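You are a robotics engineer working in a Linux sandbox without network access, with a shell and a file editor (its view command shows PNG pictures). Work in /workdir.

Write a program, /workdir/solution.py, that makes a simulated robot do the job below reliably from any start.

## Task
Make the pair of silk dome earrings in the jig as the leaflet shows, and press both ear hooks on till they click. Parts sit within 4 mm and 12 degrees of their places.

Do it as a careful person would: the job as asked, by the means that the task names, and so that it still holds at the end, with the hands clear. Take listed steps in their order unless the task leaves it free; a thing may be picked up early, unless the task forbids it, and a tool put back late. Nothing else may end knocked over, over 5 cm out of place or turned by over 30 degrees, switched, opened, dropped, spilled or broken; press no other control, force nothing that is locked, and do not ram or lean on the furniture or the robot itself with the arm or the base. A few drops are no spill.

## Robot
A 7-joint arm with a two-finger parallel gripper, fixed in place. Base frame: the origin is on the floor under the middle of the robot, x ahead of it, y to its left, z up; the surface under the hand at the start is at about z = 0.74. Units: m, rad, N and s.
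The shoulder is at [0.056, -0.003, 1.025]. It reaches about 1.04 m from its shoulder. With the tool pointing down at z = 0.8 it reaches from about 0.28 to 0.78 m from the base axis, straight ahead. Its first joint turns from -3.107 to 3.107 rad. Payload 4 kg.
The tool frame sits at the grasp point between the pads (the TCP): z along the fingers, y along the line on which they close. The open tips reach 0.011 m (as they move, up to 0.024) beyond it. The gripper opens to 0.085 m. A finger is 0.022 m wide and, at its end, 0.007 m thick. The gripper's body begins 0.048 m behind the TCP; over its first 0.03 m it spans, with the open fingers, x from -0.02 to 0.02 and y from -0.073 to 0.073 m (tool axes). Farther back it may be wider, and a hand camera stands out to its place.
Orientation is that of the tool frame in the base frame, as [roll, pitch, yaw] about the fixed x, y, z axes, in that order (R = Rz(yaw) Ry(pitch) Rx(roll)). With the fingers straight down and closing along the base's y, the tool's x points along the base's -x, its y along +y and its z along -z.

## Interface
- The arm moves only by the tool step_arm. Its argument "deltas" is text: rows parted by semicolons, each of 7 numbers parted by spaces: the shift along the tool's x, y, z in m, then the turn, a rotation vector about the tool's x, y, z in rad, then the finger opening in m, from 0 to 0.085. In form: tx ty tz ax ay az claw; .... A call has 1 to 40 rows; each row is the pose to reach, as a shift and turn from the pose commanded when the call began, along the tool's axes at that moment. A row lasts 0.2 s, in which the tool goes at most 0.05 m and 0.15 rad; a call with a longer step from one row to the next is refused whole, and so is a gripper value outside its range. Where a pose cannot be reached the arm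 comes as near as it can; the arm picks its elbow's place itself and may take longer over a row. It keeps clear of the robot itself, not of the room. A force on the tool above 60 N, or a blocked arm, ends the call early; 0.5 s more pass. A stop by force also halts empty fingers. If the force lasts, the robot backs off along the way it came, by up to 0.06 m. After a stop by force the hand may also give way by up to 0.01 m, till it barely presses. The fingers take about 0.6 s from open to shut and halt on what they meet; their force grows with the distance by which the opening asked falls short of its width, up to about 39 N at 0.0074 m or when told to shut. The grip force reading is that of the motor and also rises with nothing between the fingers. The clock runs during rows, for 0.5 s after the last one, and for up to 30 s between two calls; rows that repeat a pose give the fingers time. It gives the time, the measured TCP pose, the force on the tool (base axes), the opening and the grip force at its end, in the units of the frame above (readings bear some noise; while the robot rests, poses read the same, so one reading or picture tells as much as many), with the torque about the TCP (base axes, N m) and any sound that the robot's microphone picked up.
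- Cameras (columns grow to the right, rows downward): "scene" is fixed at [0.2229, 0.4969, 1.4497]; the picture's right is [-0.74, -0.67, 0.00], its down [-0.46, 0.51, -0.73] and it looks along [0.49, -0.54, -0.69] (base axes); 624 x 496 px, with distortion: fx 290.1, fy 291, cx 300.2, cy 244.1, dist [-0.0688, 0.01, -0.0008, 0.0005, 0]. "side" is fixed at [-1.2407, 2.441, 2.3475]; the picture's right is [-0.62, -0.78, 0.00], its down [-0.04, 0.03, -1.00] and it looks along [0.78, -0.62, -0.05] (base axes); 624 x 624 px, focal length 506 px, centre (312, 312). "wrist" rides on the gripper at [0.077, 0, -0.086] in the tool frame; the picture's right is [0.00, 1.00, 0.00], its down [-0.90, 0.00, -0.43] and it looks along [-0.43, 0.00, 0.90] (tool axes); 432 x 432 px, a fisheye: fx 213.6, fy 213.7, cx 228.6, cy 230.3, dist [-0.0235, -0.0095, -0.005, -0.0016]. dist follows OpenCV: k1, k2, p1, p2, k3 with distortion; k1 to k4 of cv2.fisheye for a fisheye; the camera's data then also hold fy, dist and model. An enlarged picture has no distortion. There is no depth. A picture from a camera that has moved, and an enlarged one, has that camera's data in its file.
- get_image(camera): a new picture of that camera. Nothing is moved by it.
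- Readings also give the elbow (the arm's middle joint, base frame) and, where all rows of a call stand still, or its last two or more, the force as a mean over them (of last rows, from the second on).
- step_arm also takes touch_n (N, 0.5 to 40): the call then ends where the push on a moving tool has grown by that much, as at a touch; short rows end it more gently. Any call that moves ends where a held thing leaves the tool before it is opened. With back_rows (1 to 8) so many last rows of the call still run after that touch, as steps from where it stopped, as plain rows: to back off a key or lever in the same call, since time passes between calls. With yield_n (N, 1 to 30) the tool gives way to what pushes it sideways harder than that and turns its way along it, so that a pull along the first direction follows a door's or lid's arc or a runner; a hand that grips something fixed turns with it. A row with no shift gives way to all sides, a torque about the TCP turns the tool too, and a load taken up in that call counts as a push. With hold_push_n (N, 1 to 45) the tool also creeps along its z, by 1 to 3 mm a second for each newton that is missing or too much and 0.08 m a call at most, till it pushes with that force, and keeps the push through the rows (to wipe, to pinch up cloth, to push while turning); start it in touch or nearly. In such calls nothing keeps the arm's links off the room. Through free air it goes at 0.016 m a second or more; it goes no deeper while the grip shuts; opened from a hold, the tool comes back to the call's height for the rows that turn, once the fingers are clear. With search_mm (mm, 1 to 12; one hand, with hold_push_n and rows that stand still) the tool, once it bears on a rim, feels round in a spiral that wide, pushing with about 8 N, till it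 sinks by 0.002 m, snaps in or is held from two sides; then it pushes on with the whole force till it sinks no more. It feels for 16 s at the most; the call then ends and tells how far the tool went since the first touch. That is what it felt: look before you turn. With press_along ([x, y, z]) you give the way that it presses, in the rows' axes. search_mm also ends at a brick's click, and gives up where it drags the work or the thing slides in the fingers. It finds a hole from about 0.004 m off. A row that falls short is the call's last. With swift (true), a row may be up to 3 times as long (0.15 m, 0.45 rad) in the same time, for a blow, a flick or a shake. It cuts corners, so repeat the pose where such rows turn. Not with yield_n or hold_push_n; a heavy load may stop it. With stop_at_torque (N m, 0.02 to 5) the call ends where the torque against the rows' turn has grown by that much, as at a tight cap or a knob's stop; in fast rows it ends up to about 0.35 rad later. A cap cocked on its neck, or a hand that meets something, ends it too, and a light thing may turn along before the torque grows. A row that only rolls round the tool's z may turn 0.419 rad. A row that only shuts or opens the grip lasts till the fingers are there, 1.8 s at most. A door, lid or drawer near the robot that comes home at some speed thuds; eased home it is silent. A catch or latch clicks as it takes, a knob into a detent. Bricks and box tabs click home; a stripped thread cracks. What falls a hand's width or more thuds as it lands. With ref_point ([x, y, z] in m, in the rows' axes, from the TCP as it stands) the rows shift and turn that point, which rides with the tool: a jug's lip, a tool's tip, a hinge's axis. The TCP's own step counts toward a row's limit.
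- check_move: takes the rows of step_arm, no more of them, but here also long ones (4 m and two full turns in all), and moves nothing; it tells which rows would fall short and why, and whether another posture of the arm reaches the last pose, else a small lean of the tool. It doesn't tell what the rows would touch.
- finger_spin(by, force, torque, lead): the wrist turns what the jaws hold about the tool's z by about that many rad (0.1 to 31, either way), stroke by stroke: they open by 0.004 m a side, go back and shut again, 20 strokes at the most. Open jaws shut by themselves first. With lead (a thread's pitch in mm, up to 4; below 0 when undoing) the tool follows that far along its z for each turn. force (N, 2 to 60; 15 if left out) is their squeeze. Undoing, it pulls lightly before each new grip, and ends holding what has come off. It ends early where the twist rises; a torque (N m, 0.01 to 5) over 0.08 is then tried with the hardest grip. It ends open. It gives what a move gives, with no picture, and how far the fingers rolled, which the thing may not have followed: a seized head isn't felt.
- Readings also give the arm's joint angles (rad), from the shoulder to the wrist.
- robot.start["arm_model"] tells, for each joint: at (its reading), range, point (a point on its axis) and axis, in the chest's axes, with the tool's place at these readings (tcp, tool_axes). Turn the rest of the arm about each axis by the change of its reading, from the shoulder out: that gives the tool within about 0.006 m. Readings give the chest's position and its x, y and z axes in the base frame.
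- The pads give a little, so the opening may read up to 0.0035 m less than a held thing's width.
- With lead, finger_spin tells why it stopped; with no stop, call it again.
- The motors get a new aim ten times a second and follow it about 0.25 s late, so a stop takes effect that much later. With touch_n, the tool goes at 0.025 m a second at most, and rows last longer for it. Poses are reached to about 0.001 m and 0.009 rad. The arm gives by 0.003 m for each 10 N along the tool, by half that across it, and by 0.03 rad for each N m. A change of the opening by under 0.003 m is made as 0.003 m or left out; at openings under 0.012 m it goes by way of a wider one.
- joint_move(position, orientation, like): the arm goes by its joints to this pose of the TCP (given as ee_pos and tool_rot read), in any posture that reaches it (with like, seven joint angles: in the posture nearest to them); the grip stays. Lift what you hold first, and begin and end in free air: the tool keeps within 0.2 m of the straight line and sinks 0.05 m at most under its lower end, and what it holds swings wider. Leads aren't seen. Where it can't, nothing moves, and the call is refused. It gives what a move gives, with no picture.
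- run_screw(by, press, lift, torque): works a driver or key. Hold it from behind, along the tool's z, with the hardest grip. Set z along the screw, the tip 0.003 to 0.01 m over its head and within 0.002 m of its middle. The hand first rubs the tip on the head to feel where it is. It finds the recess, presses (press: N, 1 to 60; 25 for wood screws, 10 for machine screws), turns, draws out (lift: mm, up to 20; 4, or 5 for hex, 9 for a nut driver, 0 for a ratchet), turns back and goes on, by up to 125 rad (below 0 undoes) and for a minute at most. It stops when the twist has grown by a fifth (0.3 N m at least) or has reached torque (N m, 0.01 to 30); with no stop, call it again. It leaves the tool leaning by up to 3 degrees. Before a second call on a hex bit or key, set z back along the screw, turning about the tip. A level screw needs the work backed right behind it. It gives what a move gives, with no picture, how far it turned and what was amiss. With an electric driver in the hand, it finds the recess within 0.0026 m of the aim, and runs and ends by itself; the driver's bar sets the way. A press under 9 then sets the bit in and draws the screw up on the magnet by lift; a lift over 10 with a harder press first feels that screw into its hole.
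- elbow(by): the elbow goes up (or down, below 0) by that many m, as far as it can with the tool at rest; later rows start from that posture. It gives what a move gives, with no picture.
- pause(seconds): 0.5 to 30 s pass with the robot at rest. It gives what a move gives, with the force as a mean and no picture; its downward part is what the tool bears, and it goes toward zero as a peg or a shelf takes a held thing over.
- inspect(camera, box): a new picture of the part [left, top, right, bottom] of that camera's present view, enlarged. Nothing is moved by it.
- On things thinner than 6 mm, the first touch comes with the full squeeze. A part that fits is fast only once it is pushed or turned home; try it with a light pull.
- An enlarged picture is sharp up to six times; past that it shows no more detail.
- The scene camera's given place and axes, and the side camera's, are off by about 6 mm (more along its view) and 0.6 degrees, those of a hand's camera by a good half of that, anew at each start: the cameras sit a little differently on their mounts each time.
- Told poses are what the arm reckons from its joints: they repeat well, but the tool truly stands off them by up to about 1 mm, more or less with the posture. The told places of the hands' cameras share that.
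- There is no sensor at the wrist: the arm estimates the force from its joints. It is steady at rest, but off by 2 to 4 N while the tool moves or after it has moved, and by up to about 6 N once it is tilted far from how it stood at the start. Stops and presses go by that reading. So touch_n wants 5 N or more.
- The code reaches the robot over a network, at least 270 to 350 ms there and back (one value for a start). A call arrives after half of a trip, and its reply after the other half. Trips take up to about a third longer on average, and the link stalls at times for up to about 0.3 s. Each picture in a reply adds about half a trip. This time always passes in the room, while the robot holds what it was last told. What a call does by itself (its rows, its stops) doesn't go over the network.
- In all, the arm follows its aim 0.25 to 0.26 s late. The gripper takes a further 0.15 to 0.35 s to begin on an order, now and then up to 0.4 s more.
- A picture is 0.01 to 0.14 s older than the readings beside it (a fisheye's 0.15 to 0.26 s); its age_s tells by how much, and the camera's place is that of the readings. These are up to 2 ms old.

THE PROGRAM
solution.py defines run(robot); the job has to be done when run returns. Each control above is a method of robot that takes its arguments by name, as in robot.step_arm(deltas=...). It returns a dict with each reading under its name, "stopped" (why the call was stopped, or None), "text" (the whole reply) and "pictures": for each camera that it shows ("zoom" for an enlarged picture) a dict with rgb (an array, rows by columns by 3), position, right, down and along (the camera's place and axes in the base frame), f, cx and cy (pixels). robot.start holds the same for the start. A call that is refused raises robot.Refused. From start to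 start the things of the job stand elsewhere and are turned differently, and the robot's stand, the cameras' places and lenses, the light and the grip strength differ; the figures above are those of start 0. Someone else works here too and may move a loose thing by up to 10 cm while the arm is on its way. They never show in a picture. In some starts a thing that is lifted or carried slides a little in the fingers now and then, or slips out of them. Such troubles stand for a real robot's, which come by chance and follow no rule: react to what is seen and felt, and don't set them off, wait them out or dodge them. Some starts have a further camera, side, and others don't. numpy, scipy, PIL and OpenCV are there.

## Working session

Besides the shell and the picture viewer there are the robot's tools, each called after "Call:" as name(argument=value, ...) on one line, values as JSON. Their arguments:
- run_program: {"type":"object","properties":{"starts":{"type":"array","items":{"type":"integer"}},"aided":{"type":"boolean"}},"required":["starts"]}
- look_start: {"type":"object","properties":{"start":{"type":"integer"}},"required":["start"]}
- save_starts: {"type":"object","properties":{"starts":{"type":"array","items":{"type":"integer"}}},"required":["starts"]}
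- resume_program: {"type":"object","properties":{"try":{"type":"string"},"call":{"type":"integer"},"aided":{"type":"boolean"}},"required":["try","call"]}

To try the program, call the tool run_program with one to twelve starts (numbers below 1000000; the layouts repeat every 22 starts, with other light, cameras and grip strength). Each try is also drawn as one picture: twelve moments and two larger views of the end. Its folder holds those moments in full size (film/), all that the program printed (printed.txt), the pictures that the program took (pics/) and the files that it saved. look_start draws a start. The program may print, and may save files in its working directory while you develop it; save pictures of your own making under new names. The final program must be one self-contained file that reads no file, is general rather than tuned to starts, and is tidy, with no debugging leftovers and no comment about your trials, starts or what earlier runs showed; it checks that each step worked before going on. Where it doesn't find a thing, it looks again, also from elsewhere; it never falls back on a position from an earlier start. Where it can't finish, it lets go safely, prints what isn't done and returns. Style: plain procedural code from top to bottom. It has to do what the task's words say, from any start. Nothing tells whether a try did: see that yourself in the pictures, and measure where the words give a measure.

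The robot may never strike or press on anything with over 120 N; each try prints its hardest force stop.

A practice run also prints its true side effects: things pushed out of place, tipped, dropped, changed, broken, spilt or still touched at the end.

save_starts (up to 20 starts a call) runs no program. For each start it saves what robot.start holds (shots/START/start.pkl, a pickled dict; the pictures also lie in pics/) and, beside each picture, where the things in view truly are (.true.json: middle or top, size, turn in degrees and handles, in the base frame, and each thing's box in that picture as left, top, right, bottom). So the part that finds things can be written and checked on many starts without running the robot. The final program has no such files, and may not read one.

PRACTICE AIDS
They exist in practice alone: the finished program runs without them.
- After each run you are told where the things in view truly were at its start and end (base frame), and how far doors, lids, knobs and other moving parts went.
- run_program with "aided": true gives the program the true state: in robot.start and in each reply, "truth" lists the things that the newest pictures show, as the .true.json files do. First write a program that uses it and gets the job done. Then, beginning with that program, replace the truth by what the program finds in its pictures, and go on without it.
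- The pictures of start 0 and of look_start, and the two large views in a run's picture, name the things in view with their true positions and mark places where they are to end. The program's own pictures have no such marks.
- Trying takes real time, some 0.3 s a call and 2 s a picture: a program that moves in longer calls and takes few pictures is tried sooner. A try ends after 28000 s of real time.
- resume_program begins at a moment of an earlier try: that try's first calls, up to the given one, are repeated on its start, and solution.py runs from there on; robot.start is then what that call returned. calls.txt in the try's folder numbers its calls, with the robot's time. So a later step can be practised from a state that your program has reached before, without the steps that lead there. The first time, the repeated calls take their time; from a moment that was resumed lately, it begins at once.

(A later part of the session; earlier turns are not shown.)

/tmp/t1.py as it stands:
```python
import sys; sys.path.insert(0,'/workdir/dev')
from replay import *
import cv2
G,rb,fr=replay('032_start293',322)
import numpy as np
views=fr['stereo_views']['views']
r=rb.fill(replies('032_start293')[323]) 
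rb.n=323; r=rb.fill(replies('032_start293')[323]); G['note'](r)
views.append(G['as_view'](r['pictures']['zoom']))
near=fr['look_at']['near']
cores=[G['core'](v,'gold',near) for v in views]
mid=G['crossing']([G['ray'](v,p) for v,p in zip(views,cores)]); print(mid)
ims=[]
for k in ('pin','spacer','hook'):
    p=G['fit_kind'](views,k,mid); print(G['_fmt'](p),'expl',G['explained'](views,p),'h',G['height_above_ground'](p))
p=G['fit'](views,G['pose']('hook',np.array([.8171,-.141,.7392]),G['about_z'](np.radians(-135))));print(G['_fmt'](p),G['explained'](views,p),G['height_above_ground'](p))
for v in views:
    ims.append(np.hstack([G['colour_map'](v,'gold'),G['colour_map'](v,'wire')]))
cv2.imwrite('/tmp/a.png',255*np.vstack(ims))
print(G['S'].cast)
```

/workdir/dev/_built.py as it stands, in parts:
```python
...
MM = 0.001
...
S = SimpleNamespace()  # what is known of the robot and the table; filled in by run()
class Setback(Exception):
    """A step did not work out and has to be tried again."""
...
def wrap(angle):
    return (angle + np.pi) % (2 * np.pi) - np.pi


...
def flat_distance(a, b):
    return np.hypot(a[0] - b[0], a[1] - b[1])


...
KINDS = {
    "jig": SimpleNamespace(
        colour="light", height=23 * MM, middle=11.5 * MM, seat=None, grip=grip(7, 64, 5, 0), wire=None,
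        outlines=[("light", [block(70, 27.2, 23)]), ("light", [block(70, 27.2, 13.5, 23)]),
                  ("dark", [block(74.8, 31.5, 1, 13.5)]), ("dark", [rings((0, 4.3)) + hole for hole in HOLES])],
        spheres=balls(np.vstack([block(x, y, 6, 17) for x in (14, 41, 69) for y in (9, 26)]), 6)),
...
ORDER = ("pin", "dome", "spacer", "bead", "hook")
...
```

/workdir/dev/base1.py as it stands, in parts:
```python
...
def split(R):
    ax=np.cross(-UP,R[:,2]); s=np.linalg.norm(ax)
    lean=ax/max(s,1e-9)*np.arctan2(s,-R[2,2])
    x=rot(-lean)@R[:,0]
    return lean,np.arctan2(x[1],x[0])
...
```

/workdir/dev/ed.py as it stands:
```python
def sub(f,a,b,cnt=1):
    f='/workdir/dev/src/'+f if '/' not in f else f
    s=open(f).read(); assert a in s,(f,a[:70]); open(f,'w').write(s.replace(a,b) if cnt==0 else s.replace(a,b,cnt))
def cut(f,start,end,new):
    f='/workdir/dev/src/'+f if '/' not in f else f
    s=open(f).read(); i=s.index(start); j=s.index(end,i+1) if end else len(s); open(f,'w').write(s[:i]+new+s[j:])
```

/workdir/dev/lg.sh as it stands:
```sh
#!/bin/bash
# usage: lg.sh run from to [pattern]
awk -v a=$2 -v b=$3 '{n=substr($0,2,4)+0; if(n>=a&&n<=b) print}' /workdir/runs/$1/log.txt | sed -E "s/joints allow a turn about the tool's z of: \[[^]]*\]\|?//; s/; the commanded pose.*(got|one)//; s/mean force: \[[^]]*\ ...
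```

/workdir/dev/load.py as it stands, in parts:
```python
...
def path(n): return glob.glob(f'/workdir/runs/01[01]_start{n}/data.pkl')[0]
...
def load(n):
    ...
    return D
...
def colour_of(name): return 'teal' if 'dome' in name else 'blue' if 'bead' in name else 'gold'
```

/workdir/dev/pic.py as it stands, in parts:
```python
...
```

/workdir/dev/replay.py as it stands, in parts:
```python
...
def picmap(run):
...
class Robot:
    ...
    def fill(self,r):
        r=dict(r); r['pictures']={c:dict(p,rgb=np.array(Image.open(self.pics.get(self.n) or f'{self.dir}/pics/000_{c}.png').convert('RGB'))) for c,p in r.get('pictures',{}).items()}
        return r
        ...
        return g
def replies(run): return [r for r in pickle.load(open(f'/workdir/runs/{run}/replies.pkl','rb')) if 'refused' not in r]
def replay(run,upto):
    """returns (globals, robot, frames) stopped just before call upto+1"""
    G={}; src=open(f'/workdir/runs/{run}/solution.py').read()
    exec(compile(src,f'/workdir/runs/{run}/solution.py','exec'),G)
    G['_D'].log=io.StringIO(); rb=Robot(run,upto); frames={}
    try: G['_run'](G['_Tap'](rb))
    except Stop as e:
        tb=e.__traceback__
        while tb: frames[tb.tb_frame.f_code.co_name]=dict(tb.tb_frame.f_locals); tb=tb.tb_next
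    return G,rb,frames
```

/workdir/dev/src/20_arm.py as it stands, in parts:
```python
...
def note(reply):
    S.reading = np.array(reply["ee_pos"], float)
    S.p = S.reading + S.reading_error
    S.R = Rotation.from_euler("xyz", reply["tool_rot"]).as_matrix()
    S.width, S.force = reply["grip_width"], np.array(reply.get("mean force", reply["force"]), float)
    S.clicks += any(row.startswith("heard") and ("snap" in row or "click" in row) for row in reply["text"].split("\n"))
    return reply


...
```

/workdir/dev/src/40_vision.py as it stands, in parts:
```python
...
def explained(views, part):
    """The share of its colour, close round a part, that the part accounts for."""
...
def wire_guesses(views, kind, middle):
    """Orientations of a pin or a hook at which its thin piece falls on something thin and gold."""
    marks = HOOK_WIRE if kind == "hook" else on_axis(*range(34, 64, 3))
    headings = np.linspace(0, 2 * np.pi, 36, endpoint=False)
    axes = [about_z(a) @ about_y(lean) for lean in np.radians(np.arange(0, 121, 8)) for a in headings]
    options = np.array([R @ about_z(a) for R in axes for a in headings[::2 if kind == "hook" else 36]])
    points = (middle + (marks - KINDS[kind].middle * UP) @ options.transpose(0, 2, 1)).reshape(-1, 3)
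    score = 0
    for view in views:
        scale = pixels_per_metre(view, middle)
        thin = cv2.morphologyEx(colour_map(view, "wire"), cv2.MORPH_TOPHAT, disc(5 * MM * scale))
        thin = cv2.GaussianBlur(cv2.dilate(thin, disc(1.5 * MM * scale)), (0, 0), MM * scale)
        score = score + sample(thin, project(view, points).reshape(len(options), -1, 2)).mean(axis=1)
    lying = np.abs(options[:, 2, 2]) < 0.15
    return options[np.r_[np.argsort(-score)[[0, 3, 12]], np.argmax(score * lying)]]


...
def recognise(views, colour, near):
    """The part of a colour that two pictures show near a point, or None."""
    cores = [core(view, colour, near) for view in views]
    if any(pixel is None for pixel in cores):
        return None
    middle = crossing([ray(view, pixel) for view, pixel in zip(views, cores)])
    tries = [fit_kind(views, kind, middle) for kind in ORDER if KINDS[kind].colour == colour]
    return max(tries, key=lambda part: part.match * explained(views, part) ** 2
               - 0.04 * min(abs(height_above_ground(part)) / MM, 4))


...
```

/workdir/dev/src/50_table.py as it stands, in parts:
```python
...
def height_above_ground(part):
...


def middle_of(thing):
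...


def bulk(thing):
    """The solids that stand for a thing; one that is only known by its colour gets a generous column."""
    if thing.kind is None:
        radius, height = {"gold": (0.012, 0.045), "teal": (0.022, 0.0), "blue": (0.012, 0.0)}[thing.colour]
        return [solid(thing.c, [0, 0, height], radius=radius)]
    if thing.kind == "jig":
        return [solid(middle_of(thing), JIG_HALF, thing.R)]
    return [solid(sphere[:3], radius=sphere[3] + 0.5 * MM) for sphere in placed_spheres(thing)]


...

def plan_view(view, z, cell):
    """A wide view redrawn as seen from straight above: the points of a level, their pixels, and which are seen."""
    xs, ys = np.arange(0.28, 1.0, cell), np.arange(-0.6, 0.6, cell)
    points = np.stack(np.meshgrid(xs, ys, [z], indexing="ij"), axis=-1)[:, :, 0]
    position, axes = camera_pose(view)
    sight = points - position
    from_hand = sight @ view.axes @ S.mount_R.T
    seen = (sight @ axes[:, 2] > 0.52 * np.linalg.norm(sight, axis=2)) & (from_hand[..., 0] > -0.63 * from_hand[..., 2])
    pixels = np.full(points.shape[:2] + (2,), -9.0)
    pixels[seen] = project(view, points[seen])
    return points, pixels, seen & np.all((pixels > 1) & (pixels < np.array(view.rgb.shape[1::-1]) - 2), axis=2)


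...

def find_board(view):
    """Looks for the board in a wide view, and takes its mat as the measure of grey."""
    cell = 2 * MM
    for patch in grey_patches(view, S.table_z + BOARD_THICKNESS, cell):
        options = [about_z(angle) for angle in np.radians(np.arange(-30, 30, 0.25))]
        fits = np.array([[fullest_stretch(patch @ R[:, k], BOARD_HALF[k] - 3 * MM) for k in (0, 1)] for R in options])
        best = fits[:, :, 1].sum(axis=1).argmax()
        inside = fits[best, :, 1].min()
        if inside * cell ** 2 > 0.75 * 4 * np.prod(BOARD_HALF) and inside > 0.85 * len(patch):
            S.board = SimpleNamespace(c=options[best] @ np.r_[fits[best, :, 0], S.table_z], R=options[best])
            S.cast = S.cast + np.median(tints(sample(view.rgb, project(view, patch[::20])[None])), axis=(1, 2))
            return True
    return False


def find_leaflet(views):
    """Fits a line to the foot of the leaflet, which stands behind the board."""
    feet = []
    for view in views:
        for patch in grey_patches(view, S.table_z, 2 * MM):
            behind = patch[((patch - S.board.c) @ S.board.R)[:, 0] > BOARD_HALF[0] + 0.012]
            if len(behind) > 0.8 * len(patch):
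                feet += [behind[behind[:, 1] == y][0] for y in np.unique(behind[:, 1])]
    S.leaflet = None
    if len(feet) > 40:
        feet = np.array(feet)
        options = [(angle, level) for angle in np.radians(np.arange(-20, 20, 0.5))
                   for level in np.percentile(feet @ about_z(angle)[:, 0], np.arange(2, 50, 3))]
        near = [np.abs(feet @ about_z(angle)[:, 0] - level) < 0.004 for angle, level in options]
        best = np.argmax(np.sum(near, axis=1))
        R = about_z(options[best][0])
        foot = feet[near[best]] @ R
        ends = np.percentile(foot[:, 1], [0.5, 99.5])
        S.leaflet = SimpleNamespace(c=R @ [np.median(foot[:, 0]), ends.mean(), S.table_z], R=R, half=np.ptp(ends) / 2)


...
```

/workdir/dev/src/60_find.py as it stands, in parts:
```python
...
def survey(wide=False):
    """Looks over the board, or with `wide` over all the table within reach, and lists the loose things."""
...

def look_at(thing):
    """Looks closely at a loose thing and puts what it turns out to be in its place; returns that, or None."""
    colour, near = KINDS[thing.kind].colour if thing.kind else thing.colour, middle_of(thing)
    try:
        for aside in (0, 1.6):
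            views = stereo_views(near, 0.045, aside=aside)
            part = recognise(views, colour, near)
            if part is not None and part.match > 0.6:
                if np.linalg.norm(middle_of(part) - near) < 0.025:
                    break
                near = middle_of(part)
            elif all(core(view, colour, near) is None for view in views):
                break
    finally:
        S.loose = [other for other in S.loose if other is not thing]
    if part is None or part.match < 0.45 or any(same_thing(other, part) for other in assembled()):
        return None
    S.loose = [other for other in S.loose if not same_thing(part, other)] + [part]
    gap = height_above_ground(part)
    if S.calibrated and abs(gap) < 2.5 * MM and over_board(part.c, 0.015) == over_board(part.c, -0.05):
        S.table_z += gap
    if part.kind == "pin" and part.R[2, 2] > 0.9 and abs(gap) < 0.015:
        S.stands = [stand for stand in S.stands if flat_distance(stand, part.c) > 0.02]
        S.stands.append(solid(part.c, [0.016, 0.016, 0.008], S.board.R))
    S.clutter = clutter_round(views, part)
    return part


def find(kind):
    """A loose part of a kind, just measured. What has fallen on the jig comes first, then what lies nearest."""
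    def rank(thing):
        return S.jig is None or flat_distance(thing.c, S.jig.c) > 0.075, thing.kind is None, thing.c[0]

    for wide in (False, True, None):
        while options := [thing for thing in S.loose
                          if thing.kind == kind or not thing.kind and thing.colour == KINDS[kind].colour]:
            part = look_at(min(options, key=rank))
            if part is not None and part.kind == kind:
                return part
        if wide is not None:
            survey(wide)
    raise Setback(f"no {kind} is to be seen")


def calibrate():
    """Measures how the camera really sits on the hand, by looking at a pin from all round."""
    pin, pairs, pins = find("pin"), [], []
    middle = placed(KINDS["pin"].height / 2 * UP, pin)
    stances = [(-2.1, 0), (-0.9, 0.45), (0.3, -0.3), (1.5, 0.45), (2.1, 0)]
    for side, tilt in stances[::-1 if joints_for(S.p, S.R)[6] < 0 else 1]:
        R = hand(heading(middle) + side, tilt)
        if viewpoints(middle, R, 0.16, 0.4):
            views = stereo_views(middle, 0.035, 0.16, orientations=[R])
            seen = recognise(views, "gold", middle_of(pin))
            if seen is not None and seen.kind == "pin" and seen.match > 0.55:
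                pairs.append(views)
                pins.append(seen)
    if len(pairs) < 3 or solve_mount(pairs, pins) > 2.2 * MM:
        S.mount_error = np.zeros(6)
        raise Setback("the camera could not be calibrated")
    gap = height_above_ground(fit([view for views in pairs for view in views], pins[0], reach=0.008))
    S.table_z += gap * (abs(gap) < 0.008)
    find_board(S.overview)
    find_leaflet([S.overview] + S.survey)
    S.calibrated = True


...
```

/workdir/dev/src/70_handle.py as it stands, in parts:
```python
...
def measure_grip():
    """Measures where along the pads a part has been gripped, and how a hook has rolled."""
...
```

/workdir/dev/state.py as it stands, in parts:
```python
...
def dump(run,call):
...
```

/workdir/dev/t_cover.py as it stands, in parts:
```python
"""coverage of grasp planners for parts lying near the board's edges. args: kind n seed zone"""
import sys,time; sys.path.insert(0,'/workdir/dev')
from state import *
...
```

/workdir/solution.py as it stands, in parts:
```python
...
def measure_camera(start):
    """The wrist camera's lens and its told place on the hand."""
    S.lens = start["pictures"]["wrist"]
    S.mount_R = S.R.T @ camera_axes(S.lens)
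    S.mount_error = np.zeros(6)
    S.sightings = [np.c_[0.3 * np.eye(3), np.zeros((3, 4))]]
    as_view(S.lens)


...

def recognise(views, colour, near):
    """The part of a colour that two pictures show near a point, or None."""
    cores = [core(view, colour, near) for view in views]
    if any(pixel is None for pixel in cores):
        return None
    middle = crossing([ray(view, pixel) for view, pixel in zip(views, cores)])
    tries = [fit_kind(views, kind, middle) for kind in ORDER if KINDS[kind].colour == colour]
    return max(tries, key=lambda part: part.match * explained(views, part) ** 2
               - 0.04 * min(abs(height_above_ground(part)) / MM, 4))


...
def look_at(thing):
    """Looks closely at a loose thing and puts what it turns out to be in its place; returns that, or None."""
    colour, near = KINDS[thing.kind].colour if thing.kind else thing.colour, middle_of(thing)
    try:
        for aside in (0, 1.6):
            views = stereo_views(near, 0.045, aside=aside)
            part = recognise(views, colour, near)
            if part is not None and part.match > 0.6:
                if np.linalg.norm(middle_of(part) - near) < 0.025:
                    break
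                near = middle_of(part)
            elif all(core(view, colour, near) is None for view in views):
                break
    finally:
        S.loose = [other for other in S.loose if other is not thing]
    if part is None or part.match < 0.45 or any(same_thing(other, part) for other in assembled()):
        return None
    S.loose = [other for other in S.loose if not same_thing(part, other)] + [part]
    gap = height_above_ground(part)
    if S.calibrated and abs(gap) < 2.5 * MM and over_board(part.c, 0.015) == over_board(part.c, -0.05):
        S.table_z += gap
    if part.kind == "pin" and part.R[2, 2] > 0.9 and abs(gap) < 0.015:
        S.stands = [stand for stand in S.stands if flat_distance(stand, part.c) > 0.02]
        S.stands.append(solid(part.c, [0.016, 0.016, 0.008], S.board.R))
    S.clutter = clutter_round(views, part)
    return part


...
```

View /tmp/a.png

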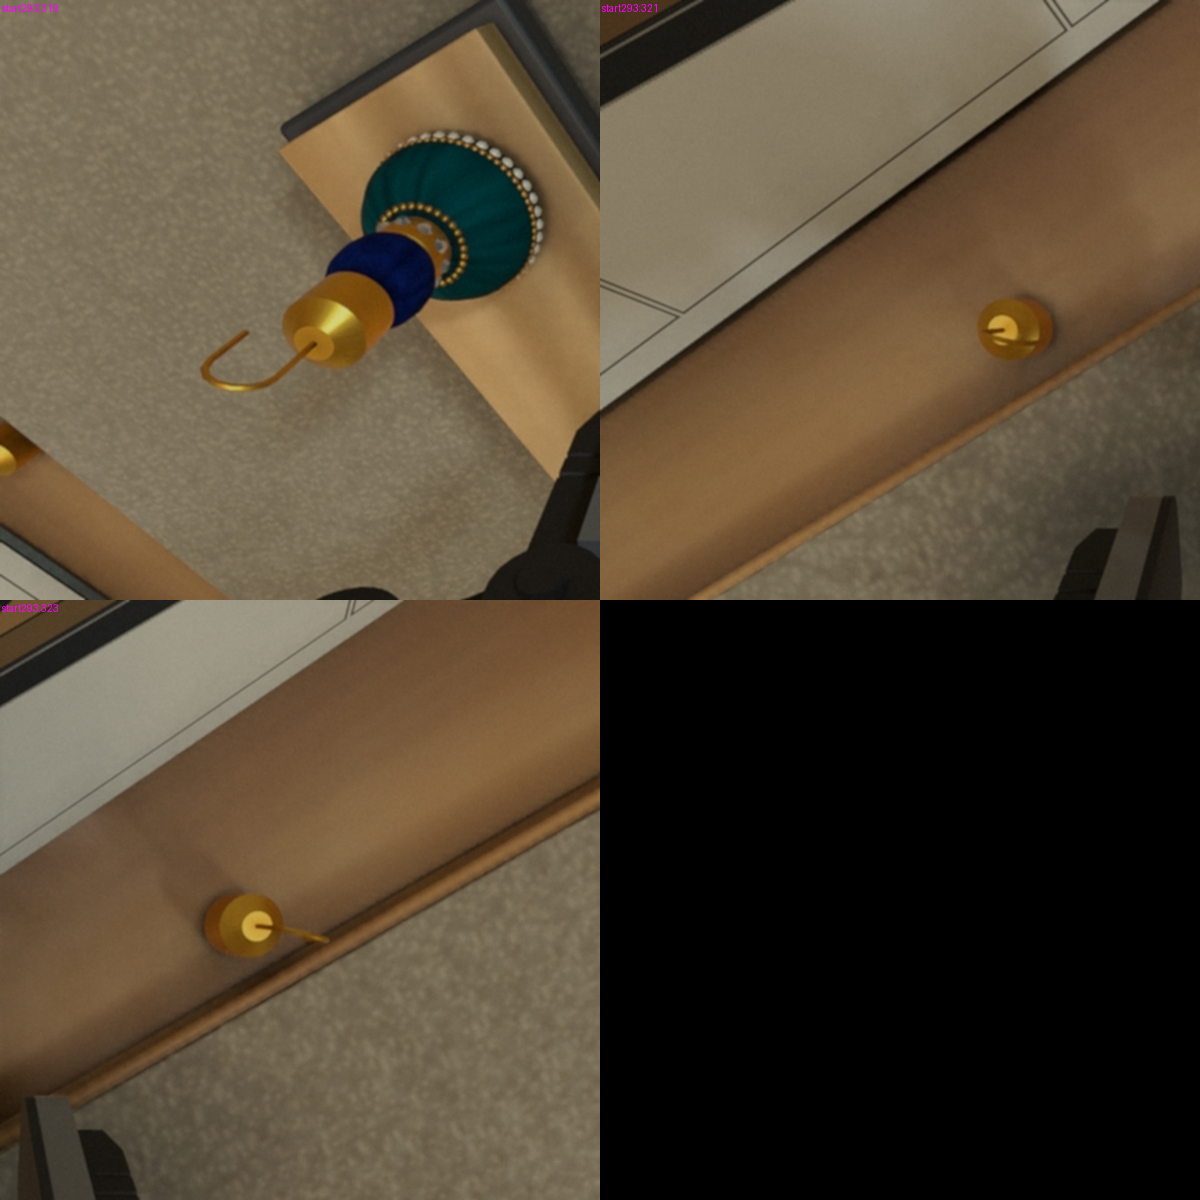

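```bash
cd /workdir && sed -i '/^r=rb.fill/d' /tmp/t1.py && python /tmp/t1.py
```

```text
Traceback (most recent call last):
  File "/tmp/t1.py", line 7, in <module>
    rb.n=323; r=rb.fill(replies('032_start293')[323]); G['note'](r)
                                                       ~~~~~~~~~^^^
  File "/workdir/runs/032_start293/solution.py", line 291, in note
    S.reading = np.array(reply["ee_pos"], float)
                         ~~~~~^^^^^^^^^^
KeyError: 'ee_pos'
```

View /tmp/a.png

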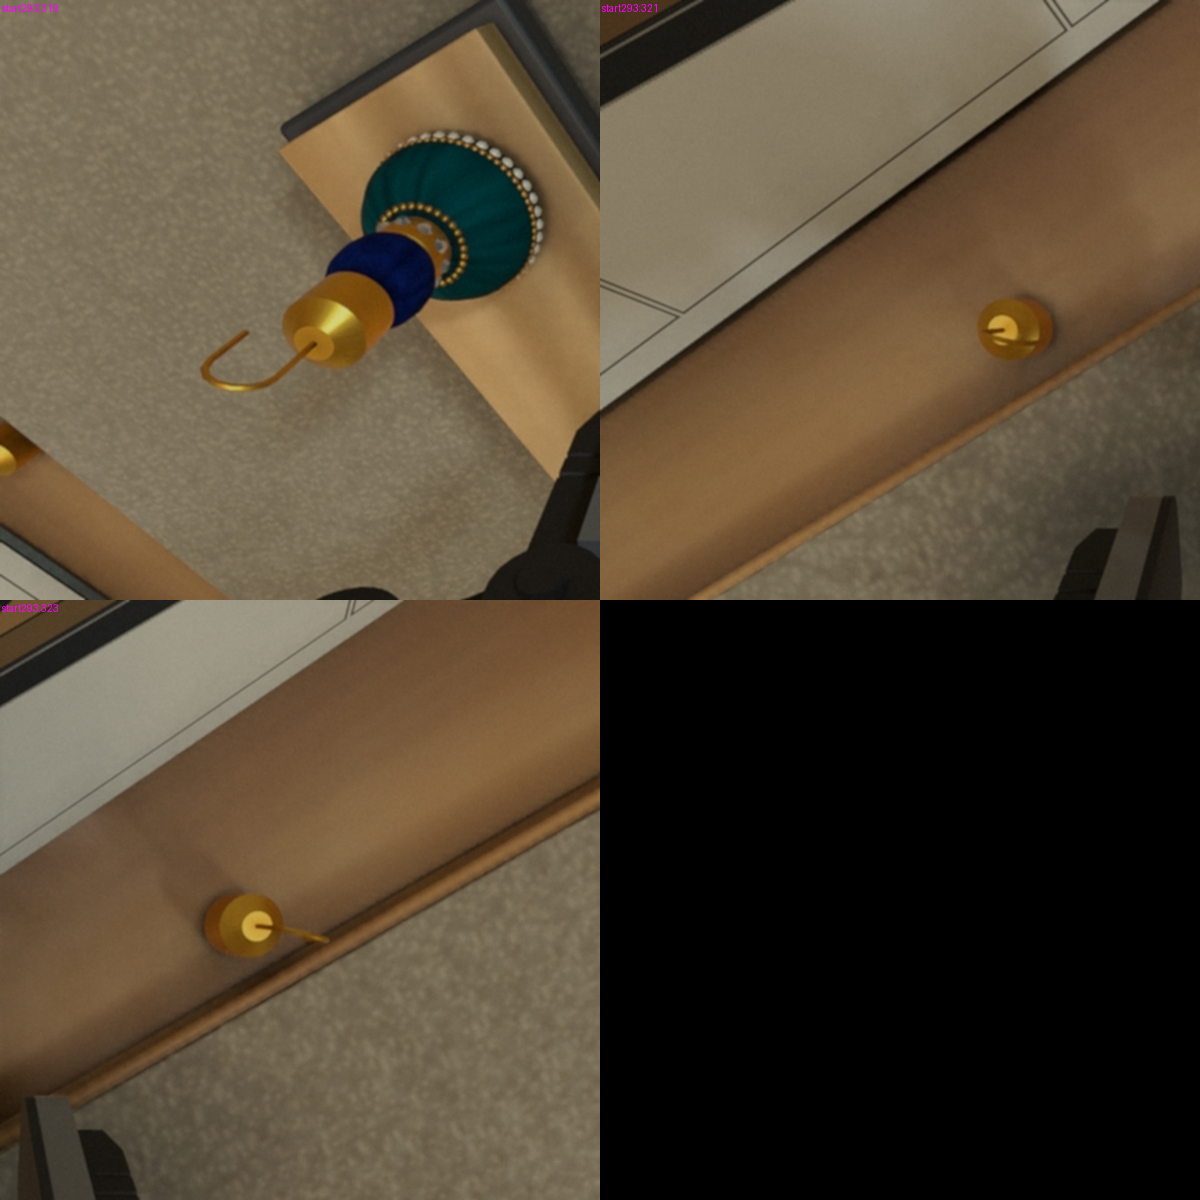

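```bash
cd /workdir && sed -i "s/; G\['note'\](r)//" /tmp/t1.py && python /tmp/t1.py
```

```text
[ 0.817 -0.141  0.747]
pin(822.7,-142.8,724.9) tilt7.6 ax160 x94 m0.22 expl 0.69540465 h -0.014240011595077776
spacer(817.3,-140.7,742.6) tilt0.0 ax0 x0 m0.66 expl 0.94481677 h 0.003449649305303424
hook(821.4,-136.0,747.3) tilt102.0 ax-131 x24 m0.52 expl 0.9872763 h -0.006263117032580406
hook(817.3,-140.7,739.5) tilt1.0 ax77 x-134 m0.85 0.9793693 0.0003937714540164783
[0.091 0.216][ WARN:0@31.956] global loadsave.cpp:1063 imwrite_ Unsupported depth image for selected encoder is fallbacked to CV_8U.
```

```bash
cd /workdir && mkdir -p /tmp/looks && cat > dev/collect_looks.py <<'E'
"""collect_looks.py RUN -> /tmp/looks/RUN.pkl : every recognise() call of a recorded try"""
import sys; sys.path.insert(0,'/workdir/dev')
from replay import *
import copy
run=sys.argv[1]
G={}; src=open(f'/workdir/runs/{run}/solution.py').read()
exec(compile(src,run,'exec'),G)
G['_D'].log=io.StringIO(); rb=Robot(run,min(620,len(replies(run))-1)); out=[]
old=G['recognise']; S=G['S']
def rec(views,colour,near):
    r=old(views,colour,near)
    out.append(dict(n=rb.n,pics=[v.lens for v in views],colour=colour,near=near.copy(),res=copy.deepcopy(r),
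        state={k:copy.deepcopy(getattr(S,k)) for k in ('mount_error','cast','board','table_z','calibrated')}))
    return r
G['recognise']=rec
try: G['_run'](G['_Tap'](rb))
except Stop: pass
except Exception as e: print(run,'ended',repr(e))
pickle.dump(out,open(f'/tmp/looks/{run}.pkl','wb')); print(run,len(out))
E
ls runs | grep -E '^(021|025|032)_' | OMP_NUM_THREADS=1 OPENBLAS_NUM_THREADS=1 timeout 570 xargs -P2 -n1 python dev/collect_looks.py 2>&1 | tr '\n' ' '
```

```text
021_start13 18 021_start12 27 021_start14 19 021_start15 20 021_start16 17 021_start17 36 021_start18 29 021_start20 21 021_start19 25 021_start21 17 025_start34 18 025_start35 19 025_start36 19 025_start38 17 025_start37 19 025_start39 17 Not done: neither earring is begun, because the board is not to be seen. 025_start41 0 025_start40 19 025_start42 18 025_start43 19 025_start56 18 025_start62 25 032_start2 20 032_start207 19 032_start220 25 032_start237 18 
```

```bash
cd /workdir && ls runs | grep -E '^(032)_' | while read r; do [ -f /tmp/looks/$r.pkl ] || echo $r; done | OMP_NUM_THREADS=1 OPENBLAS_NUM_THREADS=1 timeout 570 xargs -P2 -n1 python dev/collect_looks.py 2>&1 | tr '\n' ' '; du -sh /tmp/looks; cat dev/ed.py
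```

```text
032_start250 18 032_start248 18 032_start267 20 032_start258 29 032_start268 19 032_start293 16 032_start35 18 032_start41 18 722M	/tmp/looks
def sub(f,a,b,cnt=1):
    f='/workdir/dev/src/'+f if '/' not in f else f
    s=open(f).read(); assert a in s,(f,a[:70]); open(f,'w').write(s.replace(a,b) if cnt==0 else s.replace(a,b,cnt))
def cut(f,start,end,new):
    f='/workdir/dev/src/'+f if '/' not in f else f
    s=open(f).read(); i=s.index(start); j=s.index(end,i+1) if end else len(s); open(f,'w').write(s[:i]+new+s[j:])
```

```bash
cd /workdir && python - <<'E'
import sys; sys.path.insert(0,'dev')
from ed import *
sub('40_vision.py','''    lying = np.abs(options[:, 2, 2]) < 0.15
    return options[np.r_[np.argsort(-score)[[0, 3, 12]], np.argmax(score * lying)]]''',
'''    lying, standing = np.abs(options[:, 2, 2]) < 0.15, options[:, 2, 2] > 0.999
    return options[np.r_[np.argsort(-score)[[0, 3, 12]], np.argmax(score * lying), np.argmax(score * standing)]]''')
sub('40_vision.py','''    return max(tries, key=lambda part: part.match * explained(views, part) ** 2
               - 0.04 * min(abs(height_above_ground(part)) / MM, 4))''',
'''    used_up = ORDER[:min(len(station.parts) for station in S.stations)]
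    return max(tries, key=lambda part: part.match * explained(views, part) ** 2
               - 0.04 * min(abs(height_above_ground(part)) / MM, 4) - 0.2 * (part.kind in used_up))''')
sub('50_table.py','''def bulk(thing):''','''def colour_of(thing):
    return KINDS[thing.kind].colour if thing.kind else thing.colour


def bulk(thing):''')
sub('60_find.py','''def look_at(thing):
    """Looks closely at a loose thing and puts what it turns out to be in its place; returns that, or None."""
    colour, near = KINDS[thing.kind].colour if thing.kind else thing.colour, middle_of(thing)
    try:
        for aside in (0, 1.6):
''','''def look_at(thing, side=0.0):
    """Looks closely at a loose thing and puts what it turns out to be in its place; returns that, or None."""
    colour, near = colour_of(thing), middle_of(thing)
    try:
        for aside in (side, 1.6):
''')
cut('60_find.py','def find(kind):','def calibrate','''def find(kind):
    """A loose part of a kind, just measured. What has fallen on the jig comes first, then what lies nearest.

    If none turns up, the table is surveyed anew and all things of its colour are looked at again, from other sides.
    """
    def rank(thing):
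        off_jig = S.jig is None or flat_distance(thing.c, S.jig.c) > 0.075
        return thing.kind not in (kind, None), off_jig, thing.kind is None, thing.c[0]

    others = [thing for thing in S.loose if thing.kind not in (kind, None)]
    for side, wide in ((0, False), (0.8, True), (-0.8, None)):
        while options := [thing for thing in S.loose
                          if colour_of(thing) == KINDS[kind].colour and not any(thing is other for other in others)]:
            part = look_at(min(options, key=rank), side)
            if part is not None and part.kind == kind:
                return part
            others.append(part)
        if wide is not None:
            survey(wide)
            others = []
    raise Setback(f"no {kind} is to be seen")


''')
E
cat > dev/t_looks.py <<'E'
"""t_looks.py RUN...: re-runs recognise() of the current source on collected looks; prints changes and small margins"""
import sys,pickle,glob,numpy as np
from types import SimpleNamespace as NS
G={}; exec(compile(''.join(open(f).read() for f in sorted(glob.glob('/workdir/dev/src/*.py')))+open('/workdir/dev/wrap.py').read(),'s','exec'),G); S=G['S']
for f in sys.argv[1:]:
    for L in pickle.load(open(f,'rb')):
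        if L['colour']!='gold': continue
        vars(S).update(L['state']); S.stations=[NS(parts=[])]
        views=[NS(lens=p,rgb=p['rgb'].astype(np.float32),position=np.array(p['position']),axes=G['camera_axes'](p),maps={}) for p in L['pics']]
        cores=[G['core'](v,'gold',L['near']) for v in views]
        if any(c is None for c in cores): continue
        mid=G['crossing']([G['ray'](v,p) for v,p in zip(views,cores)])
        T=[G['fit_kind'](views,k,mid) for k in ('pin','spacer','hook')]
        sc=[p.match*G['explained'](views,p)**2-0.04*min(abs(G['height_above_ground'](p))/.001,4) for p in T]
        o=np.argsort(sc)[::-1]; b=T[o[0]]; r=L['res']
        ch=r is None or r.kind!=b.kind or np.linalg.norm(r.c-b.c)>.001
        print(f[11:-4],L['n'],'CHANGED' if ch else 'same',b.kind,f'{sc[o[0]]:.2f}',T[o[1]].kind,f'{sc[o[1]]:.2f} margin {sc[o[0]]-sc[o[1]]:.2f}',G['_fmt'](b),'| was',G['_fmt'](r) if ch else '',flush=True)
E
ls /tmp/looks/*.pkl | OMP_NUM_THREADS=1 OPENBLAS_NUM_THREADS=1 timeout 575 xargs -P2 -n4 python dev/t_looks.py > /tmp/looks.txt 2>&1; wc -l /tmp/looks.txt; grep CHANGED /tmp/looks.txt | cut -c1-220; echo; sort -k9 -n /tmp/looks.txt | head -24 | cut -c1-150
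```

```text
525 /tmp/looks.txt
032_start293 323 CHANGED hook 0.80 spacer 0.45 margin 0.35 hook(817.3,-140.7,739.5) tilt1.0 ax76 x-134 m0.85 | was spacer(817.3,-140.7,742.6) tilt0.0 ax0 x0 m0.66

032_start220 215 same pin -0.12 hook -0.15 margin 0.04 pin(390.7,-30.6,634.3) tilt19.0 ax-157 x156 m0.11 | was 
021_start19 118 same pin 0.09 spacer 0.03 margin 0.06 pin(568.2,-10.1,781.9) tilt96.1 ax-155 x-23 m0.51 | was 
021_start12 546 same hook 0.46 spacer 0.30 margin 0.16 hook(817.4,152.9,745.4) tilt78.8 ax-131 x-82 m0.72 | was 
021_start13 35 same pin 0.35 hook 0.12 margin 0.23 pin(501.1,208.0,746.8) tilt1.4 ax-135 x-1 m0.65 | was 
021_start13 27 same pin 0.31 spacer 0.05 margin 0.26 pin(499.6,211.2,741.8) tilt3.6 ax32 x-43 m0.61 | was 
021_start19 122 same pin 0.32 hook 0.04 margin 0.27 pin(554.7,-16.9,775.4) tilt89.6 ax-155 x-71 m0.69 | was 
021_start19 240 same pin 0.27 spacer -0.02 margin 0.29 pin(465.1,42.1,744.1) tilt93.0 ax-145 x-26 m0.52 | was 
032_start248 232 same spacer 0.74 hook 0.44 margin 0.29 spacer(763.7,158.2,750.7) tilt0.0 ax0 x0 m0.81 | was 
021_start17 231 same spacer 0.76 hook 0.46 margin 0.30 spacer(668.4,-43.5,751.3) tilt0.0 ax0 x0 m0.81 | was 
025_start34 225 same spacer 0.64 hook 0.34 margin 0.30 spacer(764.3,102.2,748.9) tilt0.0 ax0 x0 m0.69 | was 
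025_start34 349 same hook 0.59 spacer 0.29 margin 0.30 hook(815.6,152.6,742.6) tilt74.7 ax-132 x-35 m0.74 | was 
025_start40 192 same spacer 0.82 hook 0.53 margin 0.30 spacer(712.1,-37.1,751.0) tilt0.0 ax0 x0 m0.86 | was 
021_start12 414 same hook 0.65 spacer 0.34 margin 0.31 hook(817.3,152.9,744.9) tilt76.9 ax-131 x-35 m0.78 | was 
025_start42 35 same pin 0.37 spacer 0.06 margin 0.31 pin(546.5,-209.1,747.0) tilt3.0 ax-13 x-31 m0.67 | was 
021_start12 480 same hook 0.69 spacer 0.37 margin 0.32 hook(817.5,152.9,745.3) tilt76.6 ax-131 x-35 m0.81 | was 
025_start35 449 same spacer 0.79 hook 0.47 margin 0.32 spacer(658.6,289.2,750.9) tilt0.0 ax0 x0 m0.85 | was 
021_start19 244 same pin 0.57 spacer 0.24 margin 0.33 pin(461.1,39.1,742.8) tilt90.6 ax-146 x-46 m0.73 | was 
021_start20 223 same spacer 0.77 hook 0.44 margin 0.33 spacer(665.5,-176.5,751.5) tilt0.0 ax0 x0 m0.81 | was 
025_start56 194 same spacer 0.77 hook 0.44 margin 0.33 spacer(688.6,-42.8,750.9) tilt0.0 ax0 x0 m0.79 | was 
025_start56 226 same spacer 0.77 hook 0.43 margin 0.33 spacer(764.7,103.2,751.1) tilt0.0 ax0 x0 m0.80 | was 
032_start2 235 same spacer 0.75 hook 0.42 margin 0.33 spacer(722.5,-46.4,751.0) tilt0.0 ax0 x0 m0.81 | was 
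021_start12 612 same hook 0.71 spacer 0.36 margin 0.34 hook(817.3,153.1,745.4) tilt76.9 ax-131 x-35 m0.84 | was 
025_start34 195 same spacer 0.77 hook 0.43 margin 0.34 spacer(688.0,-43.8,749.4) tilt0.0 ax0 x0 m0.79 | was 
032_start258 166 same spacer 0.81 hook 0.47 margin 0.34 spacer(717.3,-125.7,750.8) tilt0.0 ax0 x0 m0.84 | was 
```

```bash
cd /workdir && W=200 dev/lg.sh 032_start248 0 40 | head -30; W=200 dev/lg.sh 032_start2 62 100 | head -40; python dev/pic.py 032_start248 3 432 1-18
```

```text
0 get_bearings()
9 !! get_bearings: Setback the board is not to be seen
9 get_bearings()
15 survey()
27 => survey -> None gold(790.0,46.5,759.0) blue(739.0,-169.5,759.0) blue(725.5,234.0,759.0) gold(770.5,96.0,759.0) gold(764.5,162.0,759.0) teal(716.5,-13.5,759.0) teal(658.0,166.5,759.0) gold(692.5,-
27 => get_bearings -> None board (682.5,31.5,740.0) leaflet (852.8,52.0,740.0) cpu1.7
27 calibrate()
31 look_at -> pin(600.4,162.2,746.8) tilt0.1 ax-89 x-17 m0.91 table 0.7400 clutter 4 
63 find_hole([2], (412.7,56.9,761.8)) -> (412.7,56.8,761.9)  
63 find_hole([2], (412.6,136.9,761.6)) -> (412.8,136.9,763.0)  
63 => locate_jig -> None jig(412.3,96.9,738.8) tilt0.9 ax4 x90 m0.62 
63 fetch(pin, st0[0])
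67 look_at -> pin(549.7,-58.4,751.4) tilt0.2 ax-55 x-160 m0.89 table 0.7404 clutter 3 
67 plan_grasp -> grasp p(549.7,-58.6,794.5) lean0 side95 held(0.0,0.0,43.1) slant0 cost0.17  
72 * step_arm {'touch_n': 7} (549.5,-58.7,802.7) F [-0.7, -1.7, 0.9] w17.3 
73 * step_arm {'touch_n': 7} (550.5,-58.6,794.8) F [0.5, -1.5, 3.5] w17.3 
74 => take_hold -> None (-0.5,0.0,42.8) slant0.2 m0.00 w8.0 room pin(550.2,-58.4,751.4) tilt0.2 ax-97 x-160 
75 measure_grip() -> None (0.3,-0.0,42.8) slant0.3 m0.78 w8.0 room pin(550.1,-57.8,751.5) tilt0.1 ax-91 x-160 
77 work_loose((550.2,-58.3,794.3), M, 3.5300)
81 !! work_loose: Setback the pin was jammed and has to be gripped anew
81 back_off()
82 lay_out()
82 set_down((443.5,-103.5,740.4), M)
84 * step_arm {'touch_n': 6} (444.7,-104.6,784.0) F [-1.7, -1.6, 3.7] w7.6 stopped in row 10: TOUCH
86 => set_down -> pin(443.9,-103.4,740.4) tilt0.5 ax-47 x-160  
87 locate_jig()
91 find_hole([2], (412.7,56.9,761.9)) -> (412.6,56.5,761.9)  
91 find_hole([2], (412.6,136.9,761.8)) -> (412.7,136.7,762.7)  
91 => locate_jig -> None jig(412.2,96.7,738.9) tilt1.0 ax3 x90 m0.63 
91 survey()
```

View /tmp/a.png

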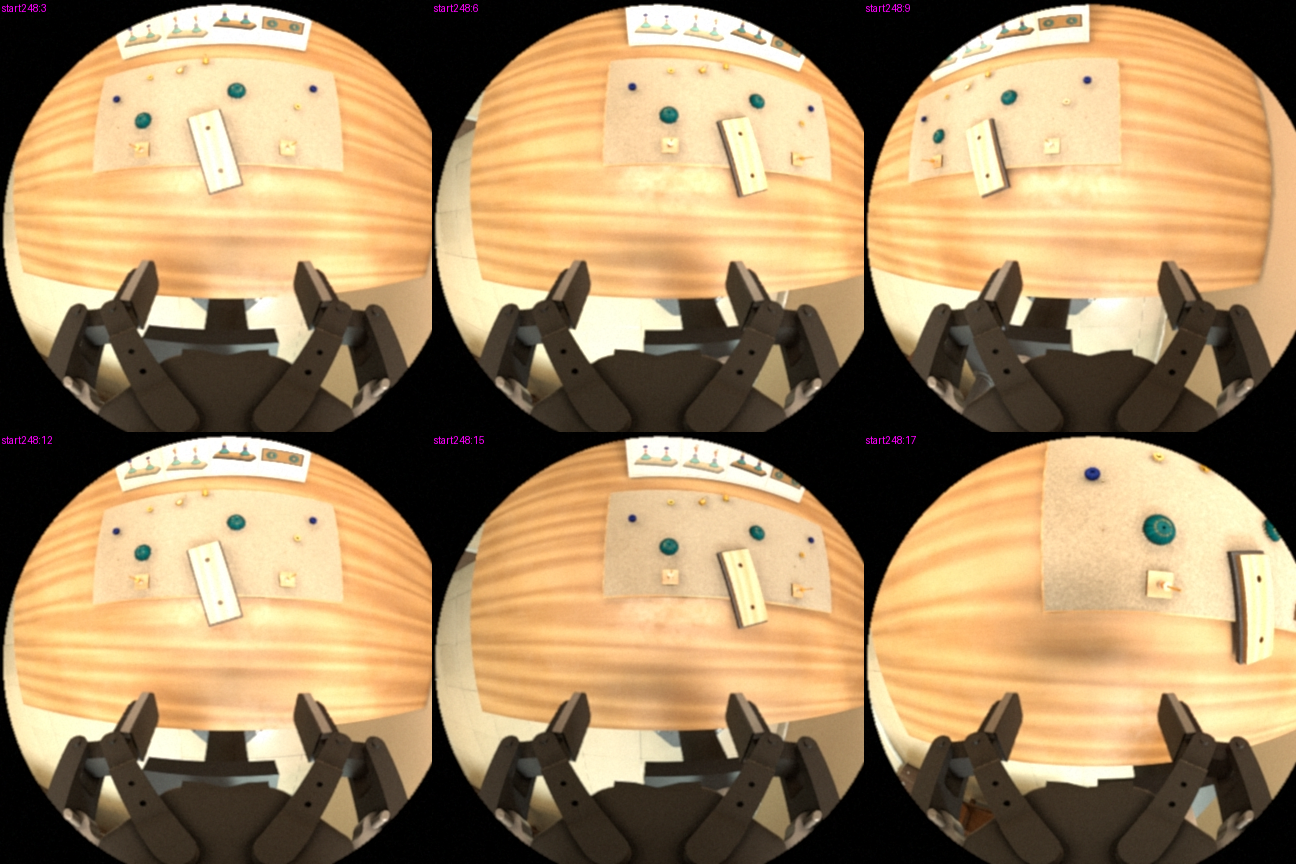

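```bash
cd /workdir && cat > dev/t_board.py <<'E'
"""board finding on recorded overviews under more gain / cast"""
import sys,pickle,glob,os,numpy as np,re
sys.path.insert(0,'/workdir/dev')
from replay import picmap,replies
from PIL import Image
from types import SimpleNamespace as NS
src=''.join(open(f).read() for f in sorted(glob.glob('/workdir/dev/src/*.py')))
for a in sys.argv[1:]:
    x,y=a.split('=>'); assert x in src; src=src.replace(x,y)
G={}; exec(compile(src,'s','exec'),G); S=G['S']
if not os.path.exists('/tmp/overviews.pkl'):
    out=[]
    for run in sorted(os.listdir('/workdir/runs')):
        if run[:3] not in('018','019','020','021','025','032') or not os.path.exists(f'/workdir/runs/{run}/replies.pkl'): continue
        try: m=picmap(run)
        except AssertionError: continue
        R=replies(run); n=min(m)
        if n!=3: continue
        p=dict(R[n]['pictures']['wrist'],rgb=np.array(Image.open(m[n]).convert('RGB')))
        Rt=G['Rotation'].from_euler('xyz',R[n-1]['tool_rot']).as_matrix()
        out.append((run,p,Rt))
    pickle.dump(out,open('/tmp/overviews.pkl','wb'))
O=pickle.load(open('/tmp/overviews.pkl','rb'))
for name,gain in dict(plain=[1,1,1],bright=[1.25]*3,warm=[1.15,1,.85],cold=[.88,1,1.15],dark=[.55]*3).items():
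    bad=[];err=[];leaf=[]
    for run,p,Rt in O:
        rgb=np.clip(p['rgb']*np.array(gain),0,255).astype(np.float32)
        ax=G['camera_axes'](p); vars(S).update(mount_error=np.zeros(6),mount_R=Rt.T@ax,cast=np.zeros(2),table_z=.74,board=None)
        v=NS(lens=p,rgb=rgb,position=np.array(p['position']),axes=ax,maps={})
        if not G['find_board'](v): bad.append(run[9:]); continue
        c=S.board.c; e=[(c[0]-.585+.025)%.05-.025,(c[1]-.025+.025)%.05-.025]; err.append(e+[G['heading'](S.board.R[:,0])])
        G['find_leaflet']([v]); leaf.append(np.r_[S.leaflet.c[0],S.leaflet.half] if S.leaflet else [np.nan]*2)
    err=np.array(err)*1000; leaf=np.array(leaf)
    print(name,len(O),'missed',bad,'err mean',err.mean(0).round(1),'sd',err.std(0).round(1),'max',np.abs(err).max(0).round(1),'no leaflet',np.isnan(leaf[:,0]).sum(),np.nanmean(leaf,0).round(4),np.nanstd(leaf,0).round(4),flush=True)
E
export OMP_NUM_THREADS=1 OPENBLAS_NUM_THREADS=1
python dev/t_board.py > /tmp/b0.txt; (python dev/t_board.py 'red = tints(cv2.GaussianBlur(rgb, (0, 0), 1))[0]=>red = sum(tints(cv2.GaussianBlur(rgb, (0, 0), 1)))/2' > /tmp/b1.txt &  python dev/t_board.py 'red = tints(cv2.GaussianBlur(rgb, (0, 0), 1))[0]=>red = tints(cv2.GaussianBlur(rgb, (0, 0), 1))[1]' > /tmp/b2.txt; wait); cat /tmp/b0.txt; echo; cat /tmp/b1.txt; echo; cat /tmp/b2.txt
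```

```text
plain 46 missed ['248'] err mean [-0.1  1.9 -1.2] sd [4.3 2.5 6.3] max [10.9  7.6 13.1] no leaflet 0 [0.819 0.208] [0.04  0.006]
bright 46 missed ['36', '2', '207', '237', '248'] err mean [-0.   1.8 -1.3] sd [3.9 2.2 7.1] max [10.3  6.  26.2] no leaflet 0 [0.819 0.208] [0.041 0.006]
warm 46 missed ['36', '207', '248'] err mean [-0.2  1.7 -0.9] sd [4.3 2.4 6.4] max [11.6  6.  13.1] no leaflet 0 [0.818 0.208] [0.04  0.006]
cold 46 missed ['248'] err mean [-0.1  1.8 -1.2] sd [4.3 2.5 6.3] max [10.9  7.5 13.1] no leaflet 0 [0.819 0.208] [0.04  0.006]
dark 46 missed ['248'] err mean [-0.1  1.8 -1.4] sd [4.3 2.5 6.1] max [10.9  7.6 13.1] no leaflet 0 [0.819 0.208] [0.04  0.006]

plain 46 missed ['248'] err mean [-0.   1.5 -1.6] sd [4.4 2.5 5.9] max [11.   6.5 13.1] no leaflet 0 [0.819 0.208] [0.04  0.006]
bright 46 missed ['36', '207', '220', '248'] err mean [-0.5  1.5 -1.4] sd [4.1 2.4 6. ] max [11.7  6.  13.1] no leaflet 0 [0.817 0.208] [0.04  0.006]
warm 46 missed ['207', '248'] err mean [-0.   1.4 -1.5] sd [4.3 2.4 6. ] max [10.8  6.  13.1] no leaflet 0 [0.817 0.208] [0.04  0.006]
cold 46 missed ['248'] err mean [-0.1  1.5 -1.6] sd [4.3 2.5 6. ] max [10.9  6.5 13.1] no leaflet 0 [0.819 0.208] [0.04  0.006]
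dark 46 missed ['248'] err mean [-0.   1.5 -1.6] sd [4.3 2.5 5.7] max [10.9  6.5 13.1] no leaflet 0 [0.819 0.208] [0.04  0.006]

plain 46 missed ['50', '51', '16', '37', '207', '248'] err mean [ 0.2  1.2 -3.2] sd [3.9 2.6 6.2] max [11.6  6.5 17.5] no leaflet 0 [0.812 0.209] [0.039 0.005]
bright 46 missed ['50', '51', '12', '16', '37', '207', '220', '248'] err mean [-0.2  1.3 -2.6] sd [3.6 2.5 6.6] max [10.9  6.5 17.5] no leaflet 0 [0.81  0.209] [0.039 0.005]
warm 46 missed ['50', '51', '16', '37', '207', '248'] err mean [ 0.3  1.2 -3.4] sd [4.  2.5 6.4] max [12.   6.5 17.5] no leaflet 0 [0.812 0.209] [0.039 0.005]
cold 46 missed ['47', '50', '51', '12', '16', '37', '207', '220', '248'] err mean [-0.1  1.3 -2.8] sd [3.6 2.6 6.4] max [10.3  6.5 17.5] no leaflet 0 [0.809 0.209] [0.038 0.005]
dark 46 missed ['51', '37', '207', '248'] err mean [ 0.6  1.2 -3.6] sd [4.1 2.5 6.1] max [11.6  6.5 17.5] no leaflet 0 [0.815 0.209] [0.04  0.006]
```

```bash
cd /workdir && cat > /tmp/t2.py <<'E'
import sys,os,re; sys.path.insert(0,'/workdir/dev')
from replay import replies
import numpy as np
rows=[]
for run in sorted(os.listdir('runs')):
    if run[:3] not in('016','017','018','021','025','032') or not os.path.exists(f'runs/{run}/log.txt'): continue
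    R=replies(run); L=open(f'runs/{run}/log.txt').read().splitlines()
    for i,l in enumerate(L):
        if 'measure_grip() ->' in l:
            n=int(l[1:5]); kind=re.search(r'room (\w+)',l).group(1)
            f=lambda k:R[k].get('mean force',R[k].get('force',[0,0,np.nan]))[2] if k<len(R) else np.nan
            jam=i+1<len(L) and 'work_loose' in L[i+1]
            rows.append((run,n,kind,f(n-1),f(n+1),f(n+2),jam))
ok=np.array([r[3:6] for r in rows if not r[6]])
print(len(ok),'rest',np.nanpercentile(ok[:,0],[0,1,50,99,100]),'lift1',np.nanpercentile(ok[:,1],[0,1,50,99,100]),'lift2',np.nanpercentile(ok[:,2],[0,1,50,99,100]),'d',np.nanpercentile(np.min(ok[:,1:],axis=1)-ok[:,0],[0,1,5,50,99,100]))
for r in rows:
    if r[6]: print(r)
E
python /tmp/t2.py
```

```text
907 rest [-3.52  -2.137  0.75   3.919  5.29 ] lift1 [-9.92  -3.994 -0.42   2.513  3.73 ] lift2 [-9.23  -3.23  -0.44   2.943  6.05 ] d [-10.95   -4.59   -3.67   -1.41    0.619   1.75 ]
('018_start92', 521, 'bead', 2.44, -4.68, -3.5, True)
('025_start62', 514, 'hook', 2.85, -3.51, -0.8, True)
('032_start2', 75, 'pin', 3.53, 0.91, -1.88, True)
('032_start268', 270, 'bead', 0.7, -5.88, 0.4, True)
```

```bash
cd /workdir && cat > /tmp/t3.py <<'E'
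import sys,pickle,glob,numpy as np,cv2
from types import SimpleNamespace as NS
G={}; exec(''.join(open(f).read() for f in sorted(glob.glob('/workdir/dev/src/*.py'))),G); S=G['S']
O={r[9:]:(p,Rt) for r,p,Rt in pickle.load(open('/tmp/overviews.pkl','rb'))}
rows=[]
for key,gain in (('248',1),('248',1.25),('207',1.25),('293',1)):
    p,Rt=O[key]; rgb=np.clip(p['rgb']*gain,0,255).astype(np.float32)
    ax=G['camera_axes'](p); vars(S).update(mount_error=np.zeros(6),mount_R=Rt.T@ax,cast=np.zeros(2),table_z=.74,board=None)
    v=NS(lens=p,rgb=rgb,position=np.array(p['position']),axes=ax,maps={})
    pts,px,seen=G['plan_view'](v,.751,.002); im=G['sample'](rgb,px)
    r,g=G['tints'](cv2.GaussianBlur(im,(0,0),1))
    f=lambda a:np.repeat(np.clip(128+600*(a-np.median(a[seen])),0,255)[...,None]*seen[...,None],3,2)
    rows.append(np.hstack([a[::-1,::-1][:,60:540] for a in (im[...,::-1],f(r),f((r+g)/2))])[20:330])
cv2.imwrite('/tmp/a.png',np.vstack(rows).astype(np.uint8))
E
python /tmp/t3.py
```

```text
(no output)
```

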